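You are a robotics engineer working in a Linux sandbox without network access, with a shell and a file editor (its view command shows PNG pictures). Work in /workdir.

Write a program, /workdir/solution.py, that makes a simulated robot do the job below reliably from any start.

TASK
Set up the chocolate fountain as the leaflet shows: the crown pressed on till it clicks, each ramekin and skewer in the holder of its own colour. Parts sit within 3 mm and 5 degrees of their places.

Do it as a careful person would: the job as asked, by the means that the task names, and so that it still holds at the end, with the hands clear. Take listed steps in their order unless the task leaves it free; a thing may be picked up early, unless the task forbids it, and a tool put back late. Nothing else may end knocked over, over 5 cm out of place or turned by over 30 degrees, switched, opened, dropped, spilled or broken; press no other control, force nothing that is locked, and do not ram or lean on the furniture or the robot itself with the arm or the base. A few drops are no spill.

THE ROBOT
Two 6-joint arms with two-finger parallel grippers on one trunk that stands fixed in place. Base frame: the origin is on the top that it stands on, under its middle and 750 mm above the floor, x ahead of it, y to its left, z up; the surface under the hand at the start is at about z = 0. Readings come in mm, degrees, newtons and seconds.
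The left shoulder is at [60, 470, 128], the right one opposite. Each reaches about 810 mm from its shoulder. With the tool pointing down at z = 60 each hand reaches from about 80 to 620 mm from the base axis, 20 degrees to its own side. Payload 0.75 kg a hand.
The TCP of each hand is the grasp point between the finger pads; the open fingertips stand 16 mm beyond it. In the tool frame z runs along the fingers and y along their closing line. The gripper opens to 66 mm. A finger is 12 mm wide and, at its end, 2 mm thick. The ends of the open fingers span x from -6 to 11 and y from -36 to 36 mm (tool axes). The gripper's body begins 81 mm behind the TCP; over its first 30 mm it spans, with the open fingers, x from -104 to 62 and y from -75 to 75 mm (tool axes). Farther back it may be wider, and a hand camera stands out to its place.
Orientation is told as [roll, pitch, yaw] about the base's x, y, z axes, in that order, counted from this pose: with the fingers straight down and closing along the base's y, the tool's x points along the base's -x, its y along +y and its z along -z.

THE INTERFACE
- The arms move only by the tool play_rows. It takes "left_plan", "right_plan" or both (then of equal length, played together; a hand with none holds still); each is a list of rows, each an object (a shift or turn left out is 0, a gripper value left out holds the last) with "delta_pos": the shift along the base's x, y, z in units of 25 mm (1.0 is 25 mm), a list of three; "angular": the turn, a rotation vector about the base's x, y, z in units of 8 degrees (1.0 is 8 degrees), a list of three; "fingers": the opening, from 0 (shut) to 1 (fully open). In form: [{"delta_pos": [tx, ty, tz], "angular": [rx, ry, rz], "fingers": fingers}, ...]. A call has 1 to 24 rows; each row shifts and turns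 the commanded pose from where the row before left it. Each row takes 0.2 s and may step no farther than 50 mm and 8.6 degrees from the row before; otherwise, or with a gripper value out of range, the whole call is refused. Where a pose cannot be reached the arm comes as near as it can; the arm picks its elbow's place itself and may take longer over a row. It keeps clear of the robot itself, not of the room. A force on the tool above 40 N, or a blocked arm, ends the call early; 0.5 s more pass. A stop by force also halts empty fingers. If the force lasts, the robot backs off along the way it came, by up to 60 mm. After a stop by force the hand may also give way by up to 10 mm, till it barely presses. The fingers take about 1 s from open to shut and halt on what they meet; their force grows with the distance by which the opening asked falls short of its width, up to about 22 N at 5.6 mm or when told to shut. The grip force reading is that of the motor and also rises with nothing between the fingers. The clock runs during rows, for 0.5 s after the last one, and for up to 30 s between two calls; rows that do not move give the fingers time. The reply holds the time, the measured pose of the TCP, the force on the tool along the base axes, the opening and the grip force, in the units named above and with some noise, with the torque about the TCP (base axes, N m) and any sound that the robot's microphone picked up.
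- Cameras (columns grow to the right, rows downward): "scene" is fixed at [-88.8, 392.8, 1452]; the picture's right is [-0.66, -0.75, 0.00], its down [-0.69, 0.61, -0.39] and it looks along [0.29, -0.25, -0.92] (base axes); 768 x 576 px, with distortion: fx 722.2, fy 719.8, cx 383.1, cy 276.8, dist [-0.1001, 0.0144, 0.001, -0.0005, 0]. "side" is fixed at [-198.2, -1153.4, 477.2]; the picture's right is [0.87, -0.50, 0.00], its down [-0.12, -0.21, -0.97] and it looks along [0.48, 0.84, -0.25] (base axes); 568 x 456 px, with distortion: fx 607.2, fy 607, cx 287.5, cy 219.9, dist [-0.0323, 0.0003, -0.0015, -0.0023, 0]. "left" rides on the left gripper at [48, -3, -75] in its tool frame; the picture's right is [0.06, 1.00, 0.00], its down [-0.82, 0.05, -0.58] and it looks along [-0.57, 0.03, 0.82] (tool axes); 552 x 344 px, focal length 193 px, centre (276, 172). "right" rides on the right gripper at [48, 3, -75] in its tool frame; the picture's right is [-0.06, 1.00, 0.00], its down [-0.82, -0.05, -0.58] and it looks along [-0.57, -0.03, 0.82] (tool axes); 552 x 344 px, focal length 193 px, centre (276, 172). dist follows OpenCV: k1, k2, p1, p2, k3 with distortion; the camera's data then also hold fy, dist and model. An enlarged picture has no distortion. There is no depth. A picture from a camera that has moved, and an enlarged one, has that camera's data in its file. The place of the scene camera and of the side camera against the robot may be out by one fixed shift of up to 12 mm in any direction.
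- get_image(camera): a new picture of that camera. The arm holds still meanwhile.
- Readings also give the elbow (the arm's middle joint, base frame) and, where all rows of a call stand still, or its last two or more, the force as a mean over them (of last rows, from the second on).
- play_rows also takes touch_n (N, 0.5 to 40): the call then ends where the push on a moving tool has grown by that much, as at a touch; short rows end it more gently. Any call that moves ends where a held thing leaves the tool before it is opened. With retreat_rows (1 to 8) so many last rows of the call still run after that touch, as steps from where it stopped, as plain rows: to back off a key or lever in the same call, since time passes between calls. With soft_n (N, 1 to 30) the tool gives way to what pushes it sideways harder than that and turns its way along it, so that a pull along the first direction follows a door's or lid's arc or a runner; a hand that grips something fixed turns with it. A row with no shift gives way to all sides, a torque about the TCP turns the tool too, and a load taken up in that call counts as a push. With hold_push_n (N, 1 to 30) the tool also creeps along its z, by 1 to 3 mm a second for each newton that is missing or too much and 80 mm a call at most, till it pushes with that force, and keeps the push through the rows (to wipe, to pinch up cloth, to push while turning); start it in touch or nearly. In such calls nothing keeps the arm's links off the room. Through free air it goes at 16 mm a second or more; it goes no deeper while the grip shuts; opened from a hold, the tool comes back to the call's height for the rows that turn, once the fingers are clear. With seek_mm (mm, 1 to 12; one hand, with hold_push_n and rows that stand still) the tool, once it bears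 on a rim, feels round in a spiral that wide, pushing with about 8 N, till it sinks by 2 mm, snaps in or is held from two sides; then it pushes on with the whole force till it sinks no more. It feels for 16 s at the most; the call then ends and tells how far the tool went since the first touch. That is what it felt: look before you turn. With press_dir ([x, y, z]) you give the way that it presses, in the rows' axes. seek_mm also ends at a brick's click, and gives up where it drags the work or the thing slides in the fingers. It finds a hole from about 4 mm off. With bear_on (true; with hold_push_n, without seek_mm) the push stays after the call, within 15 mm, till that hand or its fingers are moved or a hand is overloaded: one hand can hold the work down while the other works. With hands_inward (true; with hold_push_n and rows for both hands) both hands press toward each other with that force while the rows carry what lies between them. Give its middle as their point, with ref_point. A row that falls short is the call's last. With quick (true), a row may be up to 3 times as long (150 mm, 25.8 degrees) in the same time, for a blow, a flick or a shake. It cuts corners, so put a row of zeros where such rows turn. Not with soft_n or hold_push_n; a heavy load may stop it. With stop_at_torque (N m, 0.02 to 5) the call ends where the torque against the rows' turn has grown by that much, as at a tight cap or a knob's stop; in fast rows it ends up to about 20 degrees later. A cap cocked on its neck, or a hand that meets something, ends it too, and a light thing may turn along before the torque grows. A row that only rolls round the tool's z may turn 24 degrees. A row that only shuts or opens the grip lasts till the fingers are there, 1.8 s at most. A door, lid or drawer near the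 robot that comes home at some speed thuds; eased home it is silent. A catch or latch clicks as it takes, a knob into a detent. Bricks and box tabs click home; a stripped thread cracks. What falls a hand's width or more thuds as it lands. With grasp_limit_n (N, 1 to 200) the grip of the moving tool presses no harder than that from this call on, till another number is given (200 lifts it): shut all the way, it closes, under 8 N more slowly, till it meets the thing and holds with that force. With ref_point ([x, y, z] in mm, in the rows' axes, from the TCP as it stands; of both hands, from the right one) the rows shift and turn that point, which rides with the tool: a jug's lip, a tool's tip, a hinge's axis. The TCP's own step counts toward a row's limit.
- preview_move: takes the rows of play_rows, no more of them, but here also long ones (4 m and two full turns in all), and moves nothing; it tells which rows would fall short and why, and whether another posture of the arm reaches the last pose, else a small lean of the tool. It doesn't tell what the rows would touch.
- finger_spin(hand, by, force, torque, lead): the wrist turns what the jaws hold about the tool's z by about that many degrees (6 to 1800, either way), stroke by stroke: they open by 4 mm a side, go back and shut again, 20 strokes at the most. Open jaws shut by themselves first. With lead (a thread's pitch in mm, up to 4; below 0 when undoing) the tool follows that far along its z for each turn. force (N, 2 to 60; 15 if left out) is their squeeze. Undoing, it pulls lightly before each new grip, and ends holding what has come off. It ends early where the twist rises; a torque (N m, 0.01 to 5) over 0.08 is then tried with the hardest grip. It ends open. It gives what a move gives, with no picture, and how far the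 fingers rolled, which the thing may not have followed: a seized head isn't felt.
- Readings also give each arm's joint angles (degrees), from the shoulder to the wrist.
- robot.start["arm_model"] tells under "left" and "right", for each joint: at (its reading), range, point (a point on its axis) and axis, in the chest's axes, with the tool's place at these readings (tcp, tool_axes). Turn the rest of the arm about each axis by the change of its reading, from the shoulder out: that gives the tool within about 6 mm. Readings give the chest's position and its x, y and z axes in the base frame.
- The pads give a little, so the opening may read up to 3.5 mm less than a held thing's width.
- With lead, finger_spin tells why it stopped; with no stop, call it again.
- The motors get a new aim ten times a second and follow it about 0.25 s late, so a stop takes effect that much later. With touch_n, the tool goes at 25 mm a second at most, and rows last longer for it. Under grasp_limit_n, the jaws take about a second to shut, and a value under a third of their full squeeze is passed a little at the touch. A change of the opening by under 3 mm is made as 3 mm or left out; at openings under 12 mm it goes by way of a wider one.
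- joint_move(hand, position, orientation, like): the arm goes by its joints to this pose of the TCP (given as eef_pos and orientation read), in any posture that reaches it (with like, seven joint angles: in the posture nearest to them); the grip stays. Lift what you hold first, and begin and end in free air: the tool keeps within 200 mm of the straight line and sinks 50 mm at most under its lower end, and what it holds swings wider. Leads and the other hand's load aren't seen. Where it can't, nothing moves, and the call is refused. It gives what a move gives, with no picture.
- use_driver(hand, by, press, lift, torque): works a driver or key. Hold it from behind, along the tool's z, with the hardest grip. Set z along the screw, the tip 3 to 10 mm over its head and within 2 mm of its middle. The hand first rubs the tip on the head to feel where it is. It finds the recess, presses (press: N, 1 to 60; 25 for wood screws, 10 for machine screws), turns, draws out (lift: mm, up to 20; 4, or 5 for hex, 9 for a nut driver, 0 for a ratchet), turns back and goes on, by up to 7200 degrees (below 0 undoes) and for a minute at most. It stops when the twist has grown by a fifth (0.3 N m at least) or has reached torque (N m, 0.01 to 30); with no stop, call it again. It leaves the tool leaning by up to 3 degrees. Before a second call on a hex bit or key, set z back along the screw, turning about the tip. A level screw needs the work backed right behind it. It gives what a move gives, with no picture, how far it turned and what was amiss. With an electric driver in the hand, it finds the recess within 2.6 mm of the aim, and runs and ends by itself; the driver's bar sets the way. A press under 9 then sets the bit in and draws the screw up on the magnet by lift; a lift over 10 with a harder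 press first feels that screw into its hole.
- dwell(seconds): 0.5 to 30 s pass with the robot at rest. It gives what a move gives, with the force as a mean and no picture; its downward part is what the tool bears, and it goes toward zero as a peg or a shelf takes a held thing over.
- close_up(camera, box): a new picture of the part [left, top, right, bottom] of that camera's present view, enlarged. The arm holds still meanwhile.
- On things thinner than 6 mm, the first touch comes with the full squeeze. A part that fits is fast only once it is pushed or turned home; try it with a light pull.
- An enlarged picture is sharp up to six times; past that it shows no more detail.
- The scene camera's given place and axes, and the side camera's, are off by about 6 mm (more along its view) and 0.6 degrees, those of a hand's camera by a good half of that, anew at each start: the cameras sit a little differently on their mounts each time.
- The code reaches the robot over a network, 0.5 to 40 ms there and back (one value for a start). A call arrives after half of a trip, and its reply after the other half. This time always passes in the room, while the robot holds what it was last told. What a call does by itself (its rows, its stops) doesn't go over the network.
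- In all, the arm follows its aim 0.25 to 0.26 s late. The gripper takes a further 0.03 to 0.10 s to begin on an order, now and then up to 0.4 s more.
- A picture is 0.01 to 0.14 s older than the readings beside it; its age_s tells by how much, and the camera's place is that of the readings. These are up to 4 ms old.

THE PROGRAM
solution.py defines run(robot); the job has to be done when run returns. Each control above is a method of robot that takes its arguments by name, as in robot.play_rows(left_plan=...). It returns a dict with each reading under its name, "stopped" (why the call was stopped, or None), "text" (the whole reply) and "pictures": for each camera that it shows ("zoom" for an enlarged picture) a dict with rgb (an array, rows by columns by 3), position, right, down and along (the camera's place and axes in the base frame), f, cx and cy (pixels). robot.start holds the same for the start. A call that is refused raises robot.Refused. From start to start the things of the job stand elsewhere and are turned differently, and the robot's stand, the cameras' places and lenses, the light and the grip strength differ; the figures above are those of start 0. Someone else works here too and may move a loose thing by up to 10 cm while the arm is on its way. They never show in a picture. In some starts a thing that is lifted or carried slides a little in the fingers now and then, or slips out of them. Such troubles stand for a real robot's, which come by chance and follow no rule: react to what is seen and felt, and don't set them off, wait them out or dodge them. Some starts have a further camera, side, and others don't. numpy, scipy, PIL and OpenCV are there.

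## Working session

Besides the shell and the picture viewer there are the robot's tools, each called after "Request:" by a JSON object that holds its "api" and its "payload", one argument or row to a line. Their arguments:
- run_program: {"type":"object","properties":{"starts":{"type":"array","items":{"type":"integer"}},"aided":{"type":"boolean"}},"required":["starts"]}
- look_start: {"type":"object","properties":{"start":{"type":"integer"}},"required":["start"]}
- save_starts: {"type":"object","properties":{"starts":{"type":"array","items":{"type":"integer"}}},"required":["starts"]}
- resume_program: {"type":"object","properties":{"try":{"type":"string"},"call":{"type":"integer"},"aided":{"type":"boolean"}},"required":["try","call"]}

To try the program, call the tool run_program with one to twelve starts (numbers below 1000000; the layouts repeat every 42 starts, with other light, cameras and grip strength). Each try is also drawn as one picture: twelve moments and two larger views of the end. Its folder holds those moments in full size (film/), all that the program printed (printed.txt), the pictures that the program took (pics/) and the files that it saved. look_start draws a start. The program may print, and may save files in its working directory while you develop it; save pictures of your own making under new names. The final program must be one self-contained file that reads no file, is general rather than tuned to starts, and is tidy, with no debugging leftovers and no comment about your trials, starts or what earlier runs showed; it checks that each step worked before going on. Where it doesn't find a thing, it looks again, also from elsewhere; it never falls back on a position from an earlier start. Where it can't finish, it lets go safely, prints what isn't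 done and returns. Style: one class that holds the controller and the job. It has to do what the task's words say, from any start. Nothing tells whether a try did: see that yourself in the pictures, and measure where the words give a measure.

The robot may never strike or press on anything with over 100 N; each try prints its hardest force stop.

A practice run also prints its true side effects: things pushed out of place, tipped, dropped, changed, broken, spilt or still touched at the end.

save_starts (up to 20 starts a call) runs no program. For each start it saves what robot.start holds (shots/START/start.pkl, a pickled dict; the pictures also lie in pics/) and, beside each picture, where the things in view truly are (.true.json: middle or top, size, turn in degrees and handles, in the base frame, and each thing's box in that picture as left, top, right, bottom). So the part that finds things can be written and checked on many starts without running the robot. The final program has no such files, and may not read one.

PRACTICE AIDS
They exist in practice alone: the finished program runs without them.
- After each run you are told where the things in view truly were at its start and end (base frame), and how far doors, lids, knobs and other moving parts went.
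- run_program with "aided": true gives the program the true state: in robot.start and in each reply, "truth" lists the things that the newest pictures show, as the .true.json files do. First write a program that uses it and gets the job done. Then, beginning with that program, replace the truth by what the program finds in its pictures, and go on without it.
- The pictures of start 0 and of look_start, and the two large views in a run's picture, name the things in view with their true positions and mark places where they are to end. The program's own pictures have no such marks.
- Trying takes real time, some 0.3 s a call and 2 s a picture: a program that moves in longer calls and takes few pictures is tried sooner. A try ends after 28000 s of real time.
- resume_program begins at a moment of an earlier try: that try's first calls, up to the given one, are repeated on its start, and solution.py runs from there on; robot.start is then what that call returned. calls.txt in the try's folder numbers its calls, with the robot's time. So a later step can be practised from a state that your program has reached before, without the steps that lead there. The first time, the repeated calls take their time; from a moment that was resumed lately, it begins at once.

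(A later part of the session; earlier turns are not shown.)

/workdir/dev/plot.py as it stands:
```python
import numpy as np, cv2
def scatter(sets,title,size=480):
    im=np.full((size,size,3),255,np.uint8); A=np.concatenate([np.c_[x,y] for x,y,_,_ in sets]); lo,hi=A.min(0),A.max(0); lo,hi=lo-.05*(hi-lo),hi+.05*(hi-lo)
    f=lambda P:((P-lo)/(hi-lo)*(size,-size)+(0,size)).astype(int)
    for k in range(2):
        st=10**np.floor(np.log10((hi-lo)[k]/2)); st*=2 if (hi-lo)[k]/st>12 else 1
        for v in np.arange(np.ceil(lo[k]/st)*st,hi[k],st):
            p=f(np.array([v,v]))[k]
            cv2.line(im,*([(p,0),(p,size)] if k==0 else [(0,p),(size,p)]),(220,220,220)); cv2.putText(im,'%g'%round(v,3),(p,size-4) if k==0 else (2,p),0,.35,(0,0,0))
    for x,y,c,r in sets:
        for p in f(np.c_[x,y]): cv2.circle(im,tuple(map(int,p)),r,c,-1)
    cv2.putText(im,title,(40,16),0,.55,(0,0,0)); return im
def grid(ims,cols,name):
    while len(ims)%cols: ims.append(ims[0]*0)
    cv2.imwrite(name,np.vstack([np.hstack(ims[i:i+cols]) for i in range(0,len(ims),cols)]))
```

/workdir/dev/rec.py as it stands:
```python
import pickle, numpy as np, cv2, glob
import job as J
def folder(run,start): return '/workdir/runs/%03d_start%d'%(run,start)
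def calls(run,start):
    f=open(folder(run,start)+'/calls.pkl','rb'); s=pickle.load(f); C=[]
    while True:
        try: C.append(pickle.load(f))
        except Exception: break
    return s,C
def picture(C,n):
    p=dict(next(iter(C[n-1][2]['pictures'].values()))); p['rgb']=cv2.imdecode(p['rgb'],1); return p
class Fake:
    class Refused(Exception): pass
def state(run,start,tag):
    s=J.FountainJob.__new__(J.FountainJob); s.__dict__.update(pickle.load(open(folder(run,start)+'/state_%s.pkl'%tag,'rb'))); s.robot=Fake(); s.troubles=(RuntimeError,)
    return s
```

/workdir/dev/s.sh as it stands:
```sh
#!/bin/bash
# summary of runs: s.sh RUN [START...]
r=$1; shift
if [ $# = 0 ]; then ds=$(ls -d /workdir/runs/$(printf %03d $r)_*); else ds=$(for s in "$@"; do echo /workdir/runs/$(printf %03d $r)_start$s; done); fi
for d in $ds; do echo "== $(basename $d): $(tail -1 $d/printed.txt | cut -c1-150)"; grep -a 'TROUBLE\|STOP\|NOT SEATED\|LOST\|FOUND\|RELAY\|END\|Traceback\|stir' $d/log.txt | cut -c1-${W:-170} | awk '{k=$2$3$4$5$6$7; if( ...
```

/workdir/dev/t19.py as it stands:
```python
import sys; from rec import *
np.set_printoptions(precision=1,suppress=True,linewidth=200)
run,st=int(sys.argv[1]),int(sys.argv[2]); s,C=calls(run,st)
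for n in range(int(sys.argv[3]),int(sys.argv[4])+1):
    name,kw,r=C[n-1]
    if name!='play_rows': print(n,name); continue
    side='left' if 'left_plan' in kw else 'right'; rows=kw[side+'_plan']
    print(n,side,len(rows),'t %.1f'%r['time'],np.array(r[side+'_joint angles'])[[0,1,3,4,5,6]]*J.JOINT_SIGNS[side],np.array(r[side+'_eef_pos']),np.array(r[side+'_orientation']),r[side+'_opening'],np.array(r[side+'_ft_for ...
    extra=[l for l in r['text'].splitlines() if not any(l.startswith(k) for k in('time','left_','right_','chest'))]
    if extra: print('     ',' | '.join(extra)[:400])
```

Request:
{"api": "run_program", "payload": {
  "starts": [4,5,3,9,13,27]
}}

```text
start 4: the program ran to its end; ended at 679 s after 512 calls; force stops 0; side effects: none; picture: runs/017_start4/film.png
truly, at the start (base frame, mm): fountain base middle [347.0, 21.0, 54.0], turned -90.0 degrees; fountain basin middle [406.0, 258.0, 32.0], turned -90.0 degrees; auger middle [447.0, 393.0, 95.0], turned -90.0 degrees; fountain tower middle [360.0, -179.0, 77.0], turned -90.0 degrees; large tier middle [318.0, 419.0, 27.0], turned 11.0 degrees; medium tier middle [195.0, 272.0, 25.0], turned -124.0 degrees; small tier middle [360.0, -267.0, 24.0], turned -90.0 degrees; strawberry ramekin middle [268.0, -174.0, 34.0], turned -90.0 degrees; sponge ramekin middle [280.0, -277.0, 34.0], turned 88.0 degrees; marshmallow ramekin middle [280.0, -367.0, 34.0], turned 178.0 degrees; dipping skewer middle [455.0, -193.0, 88.0], turned -90.0 degrees; dipping skewer middle [452.0, -352.0, 88.0], turned -90.0 degrees; dipping skewer middle [452.0, -274.0, 88.0], turned -90.0 degrees; dipping skewer middle [455.0, -158.0, 88.0], turned -90.0 degrees; dipping skewer middle [456.0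, -312.0, 88.0], turned -90.0 degrees; dipping skewer middle [455.0, -236.0, 88.0], turned -90.0 degrees
truly, at the end (base frame, mm): fountain base middle [347.0, 21.0, 54.0], turned -90.0 degrees; fountain basin middle [347.0, 22.0, 98.0], turned -119.0 degrees; auger middle [347.0, 22.0, 153.0], turned -129.0 degrees; fountain tower middle [348.0, 22.0, 147.0], turned -100.0 degrees; large tier middle [349.0, 22.0, 136.0], turned -37.0 degrees; medium tier middle [349.0, 22.0, 165.0], turned -122.0 degrees; small tier middle [349.0, 22.0, 191.0], turned -80.0 degrees; strawberry ramekin middle [272.0, 95.0, 46.0], turned -30.0 degrees; sponge ramekin middle [243.0, 22.0, 46.0], turned 99.0 degrees; marshmallow ramekin middle [272.0, -51.0, 46.0], turned -152.0 degrees; dipping skewer middle [356.0, 138.0, 88.0], turned 18.0 degrees; dipping skewer middle [400.0, 129.0, 88.0], turned 21.0 degrees; dipping skewer middle [436.0, 103.0, 88.0], turned 30.0 degrees; dipping skewer middle [433.0, -63.0, 88.0], turned -120.0 degrees; dipping skewer middle [401.0, -87.0, 88.0], turned -60.0 degrees; dipping skewer middle [357.0, -99.0, 88.0], turned -80.0 degrees
The fountain is set up.

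start 5: the program ran to its end; ended at 768 s after 567 calls; force stops 0; side effects: none; picture: runs/017_start5/film.png
truly, at the start (base frame, mm): fountain base middle [347.0, 71.0, 54.0], turned -90.0 degrees; fountain basin middle [406.0, 308.0, 32.0], turned -90.0 degrees; auger middle [447.0, 443.0, 95.0], turned -90.0 degrees; fountain tower middle [360.0, -129.0, 77.0], turned -90.0 degrees; large tier middle [224.0, 467.0, 24.0], turned 80.0 degrees; medium tier middle [221.0, 293.0, 25.0], turned 33.0 degrees; small tier middle [482.0, -395.0, 12.0], turned -152.0 degrees; strawberry ramekin middle [293.0, -393.0, 27.0], turned -175.0 degrees; sponge ramekin middle [177.0, -346.0, 28.0], turned 151.0 degrees; marshmallow ramekin middle [149.0, -258.0, 27.0], turned -84.0 degrees; dipping skewer middle [455.0, -144.0, 88.0], turned -90.0 degrees; dipping skewer middle [452.0, -302.0, 88.0], turned -90.0 degrees; dipping skewer middle [452.0, -224.0, 88.0], turned -90.0 degrees; dipping skewer middle [455.0, -108.0, 88.0], turned -90.0 degrees; dipping skewer middle [456.0, -262.0, 88.0], turned -90.0 degrees; dipping skewer middle [455.0, -186.0, 88.0], turned -90.0 degrees
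truly, at the end (base frame, mm): fountain base middle [347.0, 72.0, 54.0], turned -90.0 degrees; fountain basin middle [347.0, 71.0, 98.0], turned -120.0 degrees; auger middle [347.0, 72.0, 153.0], turned -141.0 degrees; fountain tower middle [346.0, 70.0, 147.0], turned -82.0 degrees; large tier middle [346.0, 70.0, 136.0], turned -88.0 degrees; medium tier middle [346.0, 70.0, 165.0], turned 33.0 degrees; small tier middle [346.0, 71.0, 191.0], turned 158.0 degrees; strawberry ramekin middle [272.0, 145.0, 46.0], turned -102.0 degrees; sponge ramekin middle [242.0, 72.0, 46.0], turned 12.0 degrees; marshmallow ramekin middle [272.0, 0.0, 46.0], turned 86.0 degrees; dipping skewer middle [357.0, 189.0, 88.0], turned 30.0 degrees; dipping skewer middle [396.0, 180.0, 88.0], turned 28.0 degrees; dipping skewer middle [433.0, 156.0, 88.0], turned 28.0 degrees; dipping skewer middle [435.0, -10.0, 88.0], turned -120.0 degrees; dipping skewer middle [399.0, -39.0, 88.0], turned -69.0 degrees; dipping skewer middle [358.0, -46.0, 88.0], turned -81.0 degrees
The fountain is set up.

start 3: the program ran to its end; ended at 979 s after 682 calls; force stops 0; side effects: none; picture: runs/017_start3/film.png
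truly, at the start (base frame, mm): fountain base middle [397.0, -29.0, 54.0], turned -90.0 degrees; fountain basin middle [456.0, 208.0, 32.0], turned -90.0 degrees; auger middle [497.0, 343.0, 95.0], turned -90.0 degrees; fountain tower middle [419.0, -217.0, 77.0], turned 108.0 degrees; large tier middle [313.0, 405.0, 24.0], turned 136.0 degrees; medium tier middle [305.0, 183.0, 25.0], turned -90.0 degrees; small tier middle [410.0, -317.0, 24.0], turned -90.0 degrees; strawberry ramekin middle [337.0, -226.0, 34.0], turned 120.0 degrees; sponge ramekin middle [309.0, -398.0, 34.0], turned 79.0 degrees; marshmallow ramekin middle [247.0, -237.0, 34.0], turned -86.0 degrees; dipping skewer middle [505.0, -243.0, 88.0], turned -90.0 degrees; dipping skewer middle [502.0, -402.0, 88.0], turned -90.0 degrees; dipping skewer middle [502.0, -324.0, 88.0], turned -90.0 degrees; dipping skewer middle [505.0, -208.0, 88.0], turned -90.0 degrees; dipping skewer middle [506.0, -361.0, 88.0], turned -90.0 degrees; dipping skewer middle [505.0, -286.0, 88.0], turned -90.0 degrees
truly, at the end (base frame, mm): fountain base middle [397.0, -29.0, 54.0], turned -90.0 degrees; fountain basin middle [398.0, -29.0, 98.0], turned -119.0 degrees; auger middle [397.0, -29.0, 153.0], turned -77.0 degrees; fountain tower middle [398.0, -29.0, 147.0], turned 112.0 degrees; large tier middle [397.0, -29.0, 136.0], turned 46.0 degrees; medium tier middle [398.0, -29.0, 165.0], turned -109.0 degrees; small tier middle [398.0, -29.0, 191.0], turned -80.0 degrees; strawberry ramekin middle [321.0, 45.0, 46.0], turned -161.0 degrees; sponge ramekin middle [293.0, -29.0, 46.0], turned 110.0 degrees; marshmallow ramekin middle [322.0, -101.0, 46.0], turned -85.0 degrees; dipping skewer middle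 [503.0, -180.0, 24.0], turned 68.0 degrees; dipping skewer middle [450.0, 79.0, 88.0], turned 60.0 degrees; dipping skewer middle [484.0, 52.0, 88.0], turned -68.0 degrees; dipping skewer middle [481.0, -113.0, 88.0], turned -120.0 degrees; dipping skewer middle [447.0, -135.0, 88.0], turned -58.0 degrees; dipping skewer middle [408.0, -146.0, 88.0], turned -91.0 degrees
Not in place: skewer - no grip suits the skewer

start 9: the program ran to its end; ended at 1335 s after 1134 calls; force stops 0; side effects: fountain skewer rest tipped; picture: runs/017_start9/film.png
truly, at the start (base frame, mm): fountain base middle [297.0, 71.0, 54.0], turned -90.0 degrees; fountain basin middle [356.0, 308.0, 32.0], turned -90.0 degrees; auger middle [397.0, 443.0, 95.0], turned -90.0 degrees; fountain tower middle [312.0, -111.0, 77.0], turned -93.0 degrees; large tier middle [257.0, 426.0, 27.0], turned -90.0 degrees; medium tier middle [157.0, 305.0, 25.0], turned 11.0 degrees; small tier middle [455.0, -384.0, 12.0], turned -130.0 degrees; strawberry ramekin middle [218.0, -124.0, 34.0], turned -90.0 degrees; sponge ramekin middle [109.0, -178.0, 27.0], turned 101.0 degrees; marshmallow ramekin middle [215.0, -329.0, 34.0], turned 5.0 degrees; dipping skewer middle [405.0, -143.0, 88.0], turned -90.0 degrees; dipping skewer middle [402.0, -302.0, 88.0], turned -90.0 degrees; dipping skewer middle [402.0, -224.0, 88.0], turned -90.0 degrees; dipping skewer middle [405.0, -108.0, 88.0], turned -90.0 degrees; dipping skewer middle [406.0, -261.0, 88.0], turned -90.0 degrees; dipping skewer middle [405.0, -186.0, 88.0], turned -90.0 degrees
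truly, at the end (base frame, mm): fountain base middle [297.0, 71.0, 54.0], turned -90.0 degrees; fountain basin middle [298.0, 72.0, 98.0], turned -119.0 degrees; auger middle [298.0, 71.0, 153.0], turned -143.0 degrees; fountain tower middle [299.0, 71.0, 147.0], turned -93.0 degrees; large tier middle [299.0, 71.0, 136.0], turned -140.0 degrees; medium tier middle [298.0, 71.0, 165.0], turned 11.0 degrees; small tier middle [299.0, 71.0, 191.0], turned -98.0 degrees; strawberry ramekin middle [223.0, 144.0, 46.0], turned -79.0 degrees; sponge ramekin middle [193.0, 72.0, 46.0], turned -38.0 degrees; marshmallow ramekin middle [221.0, -2.0, 46.0], turned 36.0 degrees; dipping skewer middle [234.0, 365.0, 18.0], turned 129.0 degrees; dipping skewer middle [344.0, 180.0, 88.0], turned 0.0 degrees; dipping skewer middle [388.0, 155.0, 88.0], turned 45.0 degrees; dipping skewer middle [385.0, -9.0, 88.0], turned -90.0 degrees; dipping skewer middle [345.0, -37.0, 88.0], turned -60.0 degrees; dipping skewer middle [306.0, -45.0, 88.0], turned -81.0 degrees
Not in place: skewer, skewer - the fingers don't get round the skewer

start 13: the program ran to its end; ended at 597 s after 446 calls; force stops 0; side effects: none; picture: runs/017_start13/film.png
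truly, at the start (base frame, mm): fountain base middle [347.0, 71.0, 54.0], turned -90.0 degrees; fountain basin middle [406.0, 308.0, 32.0], turned -90.0 degrees; auger middle [447.0, 443.0, 95.0], turned -90.0 degrees; fountain tower middle [360.0, -129.0, 77.0], turned -90.0 degrees; large tier middle [230.0, 477.0, 24.0], turned 131.0 degrees; medium tier middle [255.0, 283.0, 25.0], turned -90.0 degrees; small tier middle [360.0, -217.0, 24.0], turned -90.0 degrees; strawberry ramekin middle [155.0, -126.0, 27.0], turned 92.0 degrees; sponge ramekin middle [263.0, -225.0, 34.0], turned -160.0 degrees; marshmallow ramekin middle [228.0, -308.0, 34.0], turned 172.0 degrees; dipping skewer middle [455.0, -143.0, 88.0], turned -90.0 degrees; dipping skewer middle [452.0, -302.0, 88.0], turned -90.0 degrees; dipping skewer middle [452.0, -224.0, 88.0], turned -90.0 degrees; dipping skewer middle [455.0, -108.0, 88.0], turned -90.0 degrees; dipping skewer middle [456.0, -261.0, 88.0], turned -90.0 degrees; dipping skewer middle [455.0, -186.0, 88.0], turned -90.0 degrees
truly, at the end (base frame, mm): fountain base middle [347.0, 71.0, 54.0], turned -90.0 degrees; fountain basin middle [406.0, 308.0, 32.0], turned -90.0 degrees; auger middle [447.0, 443.0, 95.0], turned -90.0 degrees; fountain tower middle [360.0, -129.0, 77.0], turned -90.0 degrees; large tier middle [230.0, 477.0, 24.0], turned 131.0 degrees; medium tier middle [255.0, 283.0, 25.0], turned -90.0 degrees; small tier middle [360.0, -217.0, 24.0], turned -90.0 degrees; strawberry ramekin middle [155.0, -126.0, 27.0], turned 92.0 degrees; sponge ramekin middle [242.0, 72.0, 46.0], turned -170.0 degrees; marshmallow ramekin middle [272.0, -1.0, 46.0], turned -158.0 degrees; dipping skewer middle [455.0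, -143.0, 88.0], turned -90.0 degrees; dipping skewer middle [452.0, -302.0, 88.0], turned -90.0 degrees; dipping skewer middle [452.0, -224.0, 88.0], turned -90.0 degrees; dipping skewer middle [455.0, -108.0, 88.0], turned -90.0 degrees; dipping skewer middle [456.0, -261.0, 88.0], turned -90.0 degrees; dipping skewer middle [455.0, -186.0, 88.0], turned -90.0 degrees
Not in place: ramekin, basin, auger, tower, large tier, medium tier, small tier, crown, skewer, skewer, skewer, skewer, skewer, skewer - no grip suits the ramekin

start 27: the program ran to its end; ended at 806 s after 642 calls; force stops 1, the hardest at 44 N; side effects: none; picture: runs/017_start27/film.png
truly, at the start (base frame, mm): fountain base middle [385.0, 20.0, 54.0], turned -89.0 degrees; fountain basin middle [439.0, 258.0, 32.0], turned -89.0 degrees; auger middle [478.0, 394.0, 95.0], turned -89.0 degrees; fountain tower middle [417.0, -178.0, 77.0], turned 104.0 degrees; large tier middle [276.0, 380.0, 27.0], turned 83.0 degrees; medium tier middle [273.0, 240.0, 25.0], turned -104.0 degrees; small tier middle [520.0, -438.0, 12.0], turned 23.0 degrees; strawberry ramekin middle [310.0, -177.0, 34.0], turned -89.0 degrees; sponge ramekin middle [194.0, -351.0, 27.0], turned 97.0 degrees; marshmallow ramekin middle [324.0, -276.0, 34.0], turned -45.0 degrees; dipping skewer middle [497.0, -192.0, 88.0], turned -89.0 degrees; dipping skewer middle [497.0, -351.0, 88.0], turned -89.0 degrees; dipping skewer middle [496.0, -273.0, 88.0], turned -89.0 degrees; dipping skewer middle [496.0, -157.0, 88.0], turned -89.0 degrees; dipping skewer middle [500.0, -311.0, 88.0], turned -89.0 degrees; dipping skewer middle [498.0, -235.0, 88.0], turned -89.0 degrees
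truly, at the end (base frame, mm): fountain base middle [385.0, 20.0, 54.0], turned -89.0 degrees; fountain basin middle [386.0, 19.0, 98.0], turned -108.0 degrees; auger middle [386.0, 21.0, 153.0], turned -129.0 degrees; fountain tower middle [387.0, 20.0, 147.0], turned 156.0 degrees; large tier middle [387.0, 19.0, 136.0], turned 65.0 degrees; medium tier middle [387.0, 20.0, 165.0], turned -84.0 degrees; small tier middle [387.0, 20.0, 191.0], turned 63.0 degrees; strawberry ramekin middle [309.0, 92.0, 46.0], turned -148.0 degrees; sponge ramekin middle [281.0, 18.0, 46.0], turned -27.0 degrees; marshmallow ramekin middle [312.0, -55.0, 48.0], turned -21.0 degrees; dipping skewer middle [497.0, -192.0, 88.0], turned -89.0 degrees; dipping skewer middle [497.0, -351.0, 88.0], turned -89.0 degrees; dipping skewer middle [495.0, -273.0, 88.0], turned -89.0 degrees; dipping skewer middle [496.0, -158.0, 88.0], turned -89.0 degrees; dipping skewer middle [501.0, -310.0, 88.0], turned -89.0 degrees; dipping skewer middle [498.0, -236.0, 88.0], turned -89.0 degrees
Not in place: crown, skewer, skewer, skewer, skewer, skewer, skewer - the crown is not where it was
```

```bash
cd /workdir/dev && H=16 ./s.sh 17
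```

```text
== 017_start13: Not in place: ramekin, basin, auger, tower, large tier, medium tier, small tier, crown, skewer, skewer, skewer, skewer, skewer, skewer - no grip suits
  84   stir to -3 h 1.2 off [-0.1  0.7] F [-0.1, 1.9, 11.3]
 148 FOUND ramekin [321.3 523.1  29.7] t94.2 0
 148   RELAY None None 18.8s
 148 LOST ramekin [321.3 523.1  29.7] t94.2
 148 TROUBLE RuntimeError('no grip suits the ramekin') < install fetch
 179 FOUND ramekin [250.7 144.8  69.9] t142.0 0
 179   RELAY None None 14.8s
 179 LOST ramekin [250.7 144.8  69.9] t142.0
 179 TROUBLE RuntimeError('no grip suits the ramekin') < install fetch
 210 FOUND ramekin [250.7 144.7  69.7] t140.8 0
 210   RELAY None None 15.2s
 210 LOST ramekin [250.7 144.7  69.7] t140.8
 210 TROUBLE RuntimeError('no grip suits the ramekin') < install fetch
 241 FOUND ramekin [250.8 144.3  69.5] t141.4 0
 241   RELAY None None 14.9s
 241 LOST ramekin [250.8 144.3  69.5] t141.4
== 017_start27: Not in place: crown, skewer, skewer, skewer, skewer, skewer, skewer - the crown is not where it was
 124 STOP short row 1 (row 1: the arm would meet the robot's body; short by 3.0 mm and 0.0 degrees)
 124 TROUBLE RuntimeError("the arm was stopped: it can't reach there") < install fetch close_in settle glide
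 132   RELAY None None 19.3s
 251   stir to 3 h 4.2 off [ 0.5 -0.4] F [6.2, 9.8, -2.2]
 349   RELAY None None 13.6s
 349 LOST crown [ 506.6 -146.7   47.3] t66.9
 349 TROUBLE RuntimeError('no grip suits the crown') < install fetch
 380 FOUND crown [201.9 104.7  31.5] t76.0 None
 387 STOP stopped in row 7 (left hand): the force on the tool passed its limit at 44 N (the readings are from after the stop); the commanded pose is now the measured one
 387 TROUBLE RuntimeError('the arm was stopped: stopped in row 7 (left hand): the force on the tool passed its limit at 44 N (the readings are from after the stop); the c
 394 LOST crown [211.2 107.2  33.6] t95.5
 414 FOUND crown [313.1  89.4  64.3] t19.1 None
 418 LOST crown [313.1  89.4  64.3] t19.1
 418 TROUBLE RuntimeError('the crown is not where it was') < install fetch close_in
 457 FOUND crown [200.8 211.2  29.3] t70.7 None
 459 LOST crown [200.8 211.2  29.3] t70.7
== 017_start3: Not in place: skewer - no grip suits the skewer
 155 TROUBLE RuntimeError('the grip on the auger failed') < install fetch close_in
 247   stir to 4 h 2.7 off [ 0.6 -0.3] F [13.1, -16.9, 0.8]
 387 TROUBLE RuntimeError("the skewer's tip doesn't show") < install place sight_tip
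 409   stir to 12 h 24.4 off [3.5 2. ] F [9.8, 10.9, 4.4]
 409 TROUBLE RuntimeError('the skewer jams') < place descend
 413 LOST skewer [ 519.1 -202.9   50.3] t3.8
 436 FOUND skewer [ 565.9 -194.8   29.7] t88.7 0
 500 TROUBLE RuntimeError("the skewer's tip doesn't show") < install place sight_tip
 528 LOST skewer [491.4  44.2  22.5] t3.4
 538 FOUND skewer [487.8  55.8  24.6] t2.5 2
 604   RELAY None None 29.1s
 604 LOST skewer [ 565.9 -194.8   29.7] t88.7
 604 TROUBLE RuntimeError('no grip suits the skewer') < install fetch
 617 FOUND skewer [ 565.1 -195.2   26. ] t84.0 0
 617   RELAY None None 23.7s
 617 LOST skewer [ 565.1 -195.2   26. ] t84.0
== 017_start4: The fountain is set up.
 512 END 781s cpu 53s mem 469MB
== 017_start5: The fountain is set up.
 114   stir to -3 h 1.8 off [1.6 0.7] F [-3.1, -10.8, 6.5]
 567 END 828s cpu 63s mem 475MB
== 017_start9: Not in place: skewer, skewer - the fingers don't get round the skewer
 381 TROUBLE RuntimeError("the skewer's tip doesn't show") < install place sight_tip
 580 STOP stopped in row 4 (left hand): the held thing left the tool; the commanded pose is now the measured one
 580 TROUBLE RuntimeError('the arm was stopped: stopped in row 4 (left hand): the held thing left the tool; the commanded pose is now the measured one') < install place s
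 581 LOST skewer [362.9 252.3 133.1] t42.2
 589 LOST skewer [382.5 155.   24. ] t0.0
 614 FOUND skewer [182.9 324.4  19.3] t90.5 0
 653 FOUND skewer [228.4 246.9  97.8] t129.8 2
 653   RELAY None None 13.8s
 653 LOST skewer [228.4 246.9  97.8] t129.8
 653 TROUBLE RuntimeError('no grip suits the skewer') < install fetch
 683 FOUND skewer [218.9 121.9   9.3] t0.8 0
 685 TROUBLE RuntimeError('no room for the fingers at the skewer') < install fetch close_in
 702 TROUBLE RuntimeError("the fingers don't get round the skewer") < install fetch close_in
 709 LOST skewer [237.3 104.6  19. ] t36.6
 743 FOUND skewer [223.6 -63.9   3.5] t88.8 2
 743   RELAY None None 11.7s
```

```bash
cd /workdir/dev && python - <<'EOF'
import glob,cv2; from plot import grid
ims=[]
for st in (3,9,4):
    for f in sorted(glob.glob('/workdir/runs/017_start%d/fits/tip*.png'%st))[:26]: ims.append(cv2.imread(f))
    while len(ims)%26: ims.append(ims[0]*0)
grid(ims,26,'a.png')
EOF
awk '$1>=376 && $1<=413' /workdir/runs/017_start3/log.txt | cut -c1-150
```

```text
 376    fit look_at right skewer 0.71 n51 [ 507.2 -246.2   61.4] t1.2 moved [-2.2  1.6 -2.4] 2.2deg
 377   travel right [ 69.  40.  44. -47.  61.  59.] err [-1.4  0.3 -1.1]
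 379    fit look_at right skewer 0.79 n58 [405.1  88.8 114.5] t0.8 moved [-0.4 -0.6  0.1] 0.7deg
 379   tip None
 381    fit look_at right skewer 0.80 n58 [406.2  88.8  99.5] t0.7 moved [-0.1 -0.1  0.1] 0.2deg
 381   tip None
 383    fit look_at right skewer 0.82 n58 [404.5  90.3  88.5] t0.6 moved [-0.4 -0.1  0.1] 0.3deg
 383   tip None
 385    fit look_at right skewer 0.80 n58 [406.7  89.9 110.9] t0.3 moved [-0. -0.  0.] 0.0deg
 385   tip None
 387    fit look_at right skewer 0.80 n58 [406.1  90.8  96.1] t0.2 moved [ 0.2  0.  -0.1] 0.1deg
 387   tip None
 387 TROUBLE RuntimeError("the skewer's tip doesn't show") < install place sight_tip
 388   grip 0 -> 8.0
 389 INSTALL skewer [406.3  90.8  95.2] t0.1 594s
 390    fit look_at right skewer 0.84 n51 [407.1  89.8 138.2] t0.3 moved [ 0.3  0.  -0.1] 0.1deg
 391   travel right [ 69.  39.  46. -48.  59.  60.] err [-0.6  0.8 -0.9]
 393    fit look_at right skewer 0.82 n58 [405.5  91.3 113.7] t0.2 moved [-0.1 -0.  -0. ] 0.1deg
 393   tip None
 395    fit look_at right skewer 0.79 n58 [406.1  91.3 101.8] t0.1 moved [-0.2 -0.1  0.1] 0.2deg
 395   tip None
 397    fit look_at right skewer 0.81 n58 [405.4  90.3  90.5] t0.2 moved [-0.  -0.1  0. ] 0.1deg
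 397   tip None
 399    fit look_at right skewer 0.81 n58 [406.7  90.6 110.7] t0.2 moved [-0.2 -0.1  0.1] 0.1deg
 399   tip None
 401    fit look_at right skewer 0.80 n57 [406.7  90.7  90.8] t0.2 moved [ 0.2  0.  -0.1] 0.1deg
 401   tip None
 401 TROUBLE RuntimeError("the skewer's tip doesn't show") < install place sight_tip
 402   grip 0 -> 8.0
 404    fit look_at right skewer 0.85 n51 [407.6  89.3 135.5] t0.4 moved [ 0.2 -0.  -0.1] 0.1deg
 405   travel right [ 49.  29.  74. -59.  82. 101.] err [0.1 0.1 2.3]
 406    fit look_at right skewer 0.71 n52 [ 510.4 -204.1   69.9] t1.9 moved [-0.1  0.  -0.1] 0.5deg
 408   push to 12 h 24.4 off [3.7 1.5] F [1.9, 4.8, 12.7]
 409   stir to 12 h 24.4 off [3.5 2. ] F [9.8, 10.9, 4.4]
 409 TROUBLE RuntimeError('the skewer jams') < place descend
 412 HEARD heard: thud
 413 LOST skewer [ 519.1 -202.9   50.3] t3.8
```

View /workdir/dev/a.png

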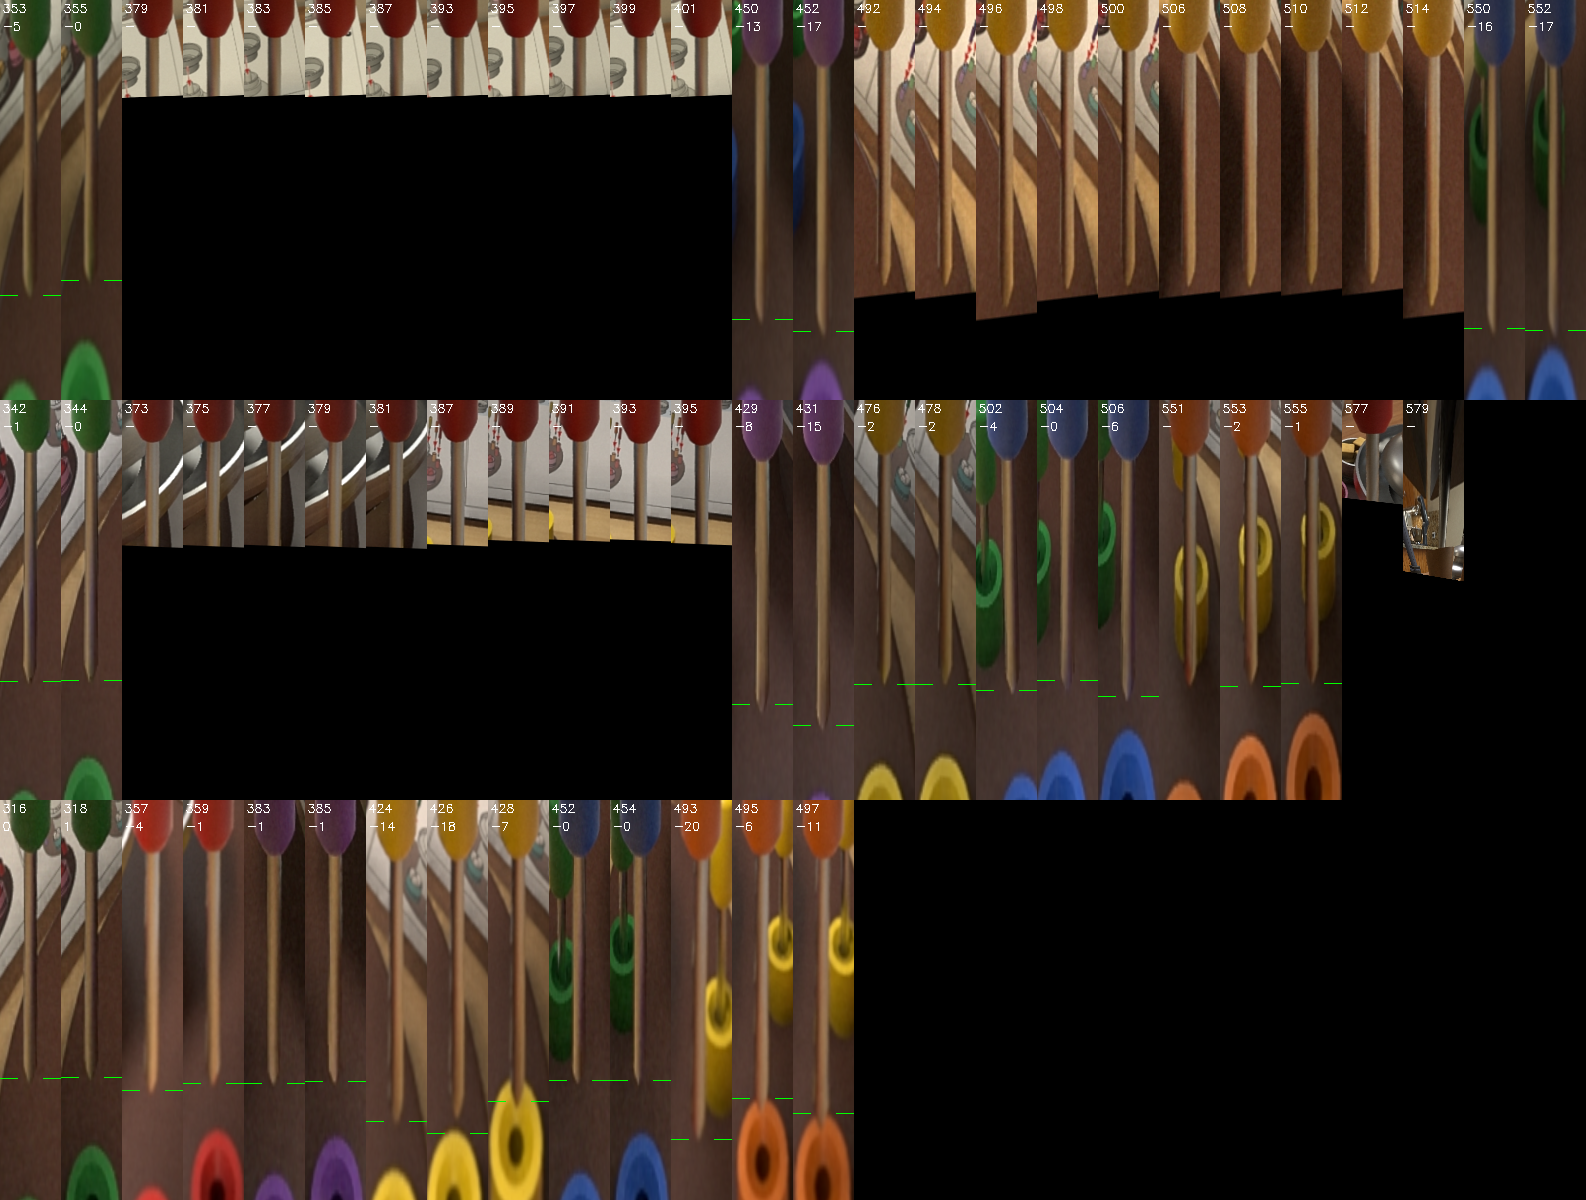

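```bash
cd /workdir/dev && awk '($1>=352 && $1<=371) || ($1>=395 && $1<=412) || ($1>=564 && $1<=590)' /workdir/runs/017_start9/log.txt | grep -v 'tip None' | cut -c1-140; echo; grep -a -A18 SURVEY /workdir/runs/017_start13/log.txt | head -4 | cut -c1-120;  grep -a -A11 SURVEY /workdir/runs/017_start27/log.txt | cut -c1-120
```

```text
 352   push to 4 h 4.1 off [-0.1  0.1] F [0.5, 2.2, 4.5]
 353   push to -3 h -1.8 off [0.8 1.2] F [4.3, 5.0, 7.3]
 357    locate align plate score 0.66 n 275 [-0.1  0.1 -0.2] [-0.19  0.17 -0.19] sd [0.15 0.21 0.29]
 357    fit place right skewer 0.85 n81 [385.1  -9.7  21.8] t2.3 moved [-0.1  0.  -2.2] 2.3deg
 357 DONE skewer [0. 0. 0.] t0.0
 357 INSTALL skewer [ 407.2 -145.6   25. ] t2.6 576s
 357   plan ('left', 45, 2.4) 0.4s
 359   travel right [-50. -15.  85.   0. 100.   0.] err [ 2.  -1.   1.9]
 361   travel left [-60.  37.  55.  -0.  41.  -0.] err [-1.4  1.7 -2.6]
 362    fit look_at left skewer 0.78 n75 [ 406.4 -146.    21.4] t1.8 moved [ 1.2 -1.4 -3.6] 2.0deg
 367   settle 2 [-0.2  0.1 -0.2]
 368   grip 0 -> 9.6
 370    fit look_at left skewer 0.69 n61 [ 406.4 -145.4   62.5] t2.7 moved [ 0.5 -0.7  0.4] 1.0deg
 371   travel left [-38. -21. 121. -31.  45.  48.] err [ 2.9 -2.4  6.7]
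 395    fit look_at left skewer 0.77 n58 [305.7 190.1  95.6] t0.5 moved [ 0.9 -0.1 -0. ] 0.6deg
 395 TROUBLE RuntimeError("the skewer's tip doesn't show") < install place sight_tip
 396   grip 0 -> 9.3
 398    fit look_at left skewer 0.78 n53 [304.1 190.9 136.3] t0.2 moved [-0.4  0.1 -0.2] 0.4deg
 399   travel left [-60.  36.  56.   2.  40.   0.] err [ 1.5  1.6 -1.1]
 400    fit look_at left skewer 0.67 n54 [ 411.3 -105.4   66.1] t2.0 moved [ 1.2 -1.  -0. ] 1.2deg
 402   push to 11 h 12.0 off [0.7 0.3] F [2.5, -3.2, 4.9]
 403   push to 4 h 3.4 off [0.1 0.8] F [2.4, -3.6, 5.3]
 404   push to -3 h -2.6 off [ 0.7 -0.2] F [-1.7, 4.2, 4.0]
 408    fit look_at left skewer 0.75 n45 [ 406.8 -107.5   20.6] t2.2 moved [-1.7  0.2 -3.2] 2.0deg
 410   travel left [ 50. -15.  85.   0. 100.   0.] err [0.4 0.5 1.8]
 411    locate review_base plate score 0.86 n 594 [0. 0. 0.] [ 0.    0.   -0.02] sd [0.07 0.07 0.1 ]
 566    locate align plate score 0.74 n 237 [-0.1  0.3  0.1] [-0.1   0.09  0.11] sd [0.17 0.16 0.35]
 566    fit place left skewer 0.78 n83 [347.9 179.7  24.4] t1.7 moved [ 1.6 -2.5  0.4] 1.7deg
 566 DONE skewer [-0.  0.  0.] t0.0
 566 INSTALL skewer [ 406.8 -107.5   20.6] t2.2 835s
 566   plan ('left', 40, 2.1) 0.4s
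 567   travel left [-57.  34.  58.  -9.  48.  16.] err [-2.5  0.1 -1.1]
 568    fit look_at left skewer 0.79 n83 [ 407.2 -108.2   20.6] t3.6 moved [-0.7  0.6 -0. ] 1.5deg
 571   settle 1 [ 0.6 -0.1  0.2]
 572   grip 0 -> 8.1
 574    fit look_at left skewer 0.74 n63 [ 404.7 -102.8   55.2] t1.5 moved [-0.2  1.8  0.2] 2.0deg
 575   travel left [-28.   2.  95. -41.  91. 104.] err [-14.2 -13.5  25.3]
 577    fit look_at left skewer 0.34 n70 [298.7 171.8 124.9] t5.5 moved [ 0.8 -3.   0.5] 2.5deg
 577    fit look_at left skewer 0.42 n81 [292.2 156.8 130.3] t12.8 moved [-3.1 -9.5  4.7] 10.0deg
 579    fit look_at left skewer 0.32 n58 [310.6 184.1 106. ] t4.1 moved [-0.2 -2.6 -0.7] 2.2deg
 579    fit look_at left skewer 0.39 n54 [297.7 189.5 106.3] t5.9 moved [-5.6 -1.3 -0.6] 7.5deg
 580 STOP stopped in row 4 (left hand): the held thing left the tool; the commanded pose is now the measured one
 580 TROUBLE RuntimeError('the arm was stopped: stopped in row 4 (left hand): the held thing left the tool; the commanded pose is now the me
 581   grip 0 -> 0.0
 581 LOST skewer [362.9 252.3 133.1] t42.2
 584 HEARD heard: thud
 585   travel left [ 50. -15.  85.   0. 100.   0.] err [-6.9 14.4 -6.9]
 586    locate review_base plate score 0.75 n 535 [0.3 0.1 0. ] [-0.    0.   -0.09] sd [0.08 0.07 0.1 ]
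 587    fit review scene tower 0.00 n0 [296.6  71.2  82. ] t0.0 moved [0. 0. 0.] 0.0deg
 587    fit review scene skewer 0.32 n59 [304.3 -50.8  24. ] t0.6 moved [-1.  -1.8 -0. ] 0.6deg
 588    fit review scene skewer 0.87 n95 [307.2 -49.6  24.1] t4.1 moved [ 1.4  3.4 -0.1] 4.1deg
 588    fit review scene skewer 0.22 n59 [382.1 155.9  24.1] t0.9 moved [0.3 0.1 0.1] 0.9deg
 589    fit review scene skewer 0.19 n103 [382.7 154.6  24.2] t0.8 moved [ 1.  -0.2  0.2] 0.8deg
 589 LOST skewer [382.5 155.   24. ] t0.0
 589 INSTALL skewer None 894s
 590    fit find_again scene skewer 0.25 n106 [362.8 228.6 123.4] t23.3 moved [ 9.6 -8.2  1.7] 19.3deg

  66 SURVEY rack [ 455.7 -207.2    0. ] t0.0 138s
  66    ramekin (array([ 264., -227.,   34.]), 1) [0.36 0.33 0.3 ] 1
  66    ramekin (array([ 228., -310.,   33.]), 1) [0.18 0.42 0.4 ] 2
  66    ramekin None None None
  69 SURVEY rack [ 500.6 -259.9    0. ] t0.0 142s
  69    ramekin (array([ 313., -181.,   33.]), 1) [0.43 0.27 0.3 ] 0
  69    ramekin (array([ 325., -280.,   34.]), 0) [0.16 0.42 0.42] 2
  69    ramekin (array([ 194., -353.,   27.]), 90) [0.36 0.33 0.31] 1
  69    basin (array([446., 253.,  32.]), 0)  None
  69    auger (array([489., 388.,  87.]), 0)  None
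  69    tower (array([ 420., -184.,   77.]), 0)  None
  69    large tier (array([284., 376.,  27.]), 1)  None
  69    medium tier (array([279., 236.,  25.]), 0)  None
  69    small tier (array([ 511., -430.,   35.]), 1)  None
  69    crown (array([ 519., -147.,   53.]), 67)  None
  69    skewer (array([ 499., -163.,   89.]), 1) [0.24 0.52 0.23] 3
```

```bash
cd /workdir/dev && python - <<'EOF'
from rec import *
from plot import grid
ims=[]
for st,n0 in((13,0),(27,0)):
    s,C=calls(17,st)
    ns=[i+1 for i,c in enumerate(C[:60]) if c[0]=='close_up' and c[1]['camera']=='scene']
    print(ns)
    for n in ns[3:5]+ns[8:9]: ims.append(cv2.resize(picture(C,n)['rgb'][...,::-1],(512,384)))
grid(ims,3,'a.png')
EOF
```

```text
[4, 5, 6, 39, 40, 41, 42, 43, 44, 45, 46, 47, 48, 49, 50, 51, 52, 53, 54, 55, 56, 57, 58, 59, 60]
[4, 5, 6, 39, 40, 41, 42, 43, 44, 45, 46, 47, 48, 49, 50, 51, 52, 53, 54, 55, 56, 57, 58, 59, 60]
```

View /workdir/dev/a.png

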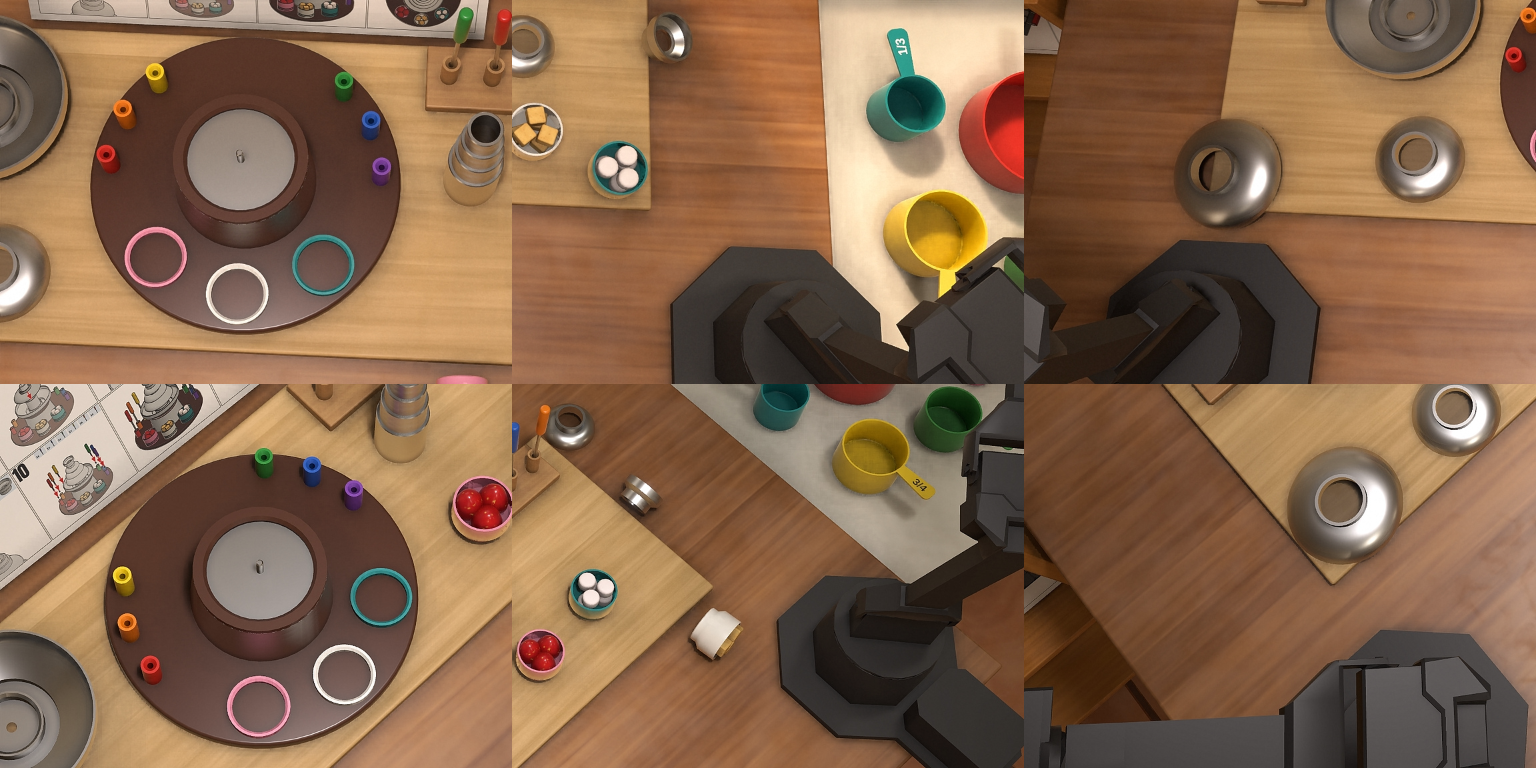

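```bash
cd /workdir/dev && python t19.py 17 9 569 576 | grep -v 'joints allow'; python - <<'EOF'
from rec import *
from plot import grid
s,C=calls(17,9); ims=[]
for n in (568,574,577,579,586,589): ims.append(cv2.resize(picture(C,n)['rgb'][...,::-1],(512,340)))
grid(ims,3,'a.png')
EOF
```

```text
569 left 3 t 743.8 [-58.1  34.9  59.7  -7.8  42.3  14.5] [390.9 -96.7 171.4] [  3.  -43.6 -70. ] 23.7 [0.2 1.  3.4] None
570 left 4 t 745.2 [-58.3  38.5  57.   -7.9  41.4  15. ] [ 396.4 -108.1  152.6] [  3.3 -43.6 -70.6] 23.7 [-10.4  16.1  -1.4] None
571 left 3 t 746.3 [-58.4  39.2  56.5  -7.7  41.   14.8] [ 397.4 -110.8  149.4] [  3.5 -43.8 -70.7] 23.7 [-7.1 13.3 -0.5] None
572 left 1 t 747.2 [-58.4  39.2  56.5  -7.4  40.6  14.6] [ 398.2 -111.6  150.4] [  3.8 -44.1 -70.8] 8.1 [-3.9  7.3  1.3] None
573 left 7 t 749.1 [-58.4  39.1  49.6  -6.5  48.1  13.8] [ 397.5 -111.6  185.4] [  4.1 -43.5 -71.4] 8.1 [ 0.9 -0.4 -9.6] None
574 close_up
575 left 21 t 754.1 [-30.9   0.5  93.  -42.8  90.9 102.9] [289.9 173.7 263.2] [   6.2  -42.7 -135.2] 8.1 [-2.8 -3.  27.9] None
576 left 4 t 755.6 [-30.8   2.7  92.6 -41.   92.8 106.4] [292.2 178.9 248.4] [   4.6  -41.6 -138.1] 7.2 [-16.1   0.5  19.5] None
```

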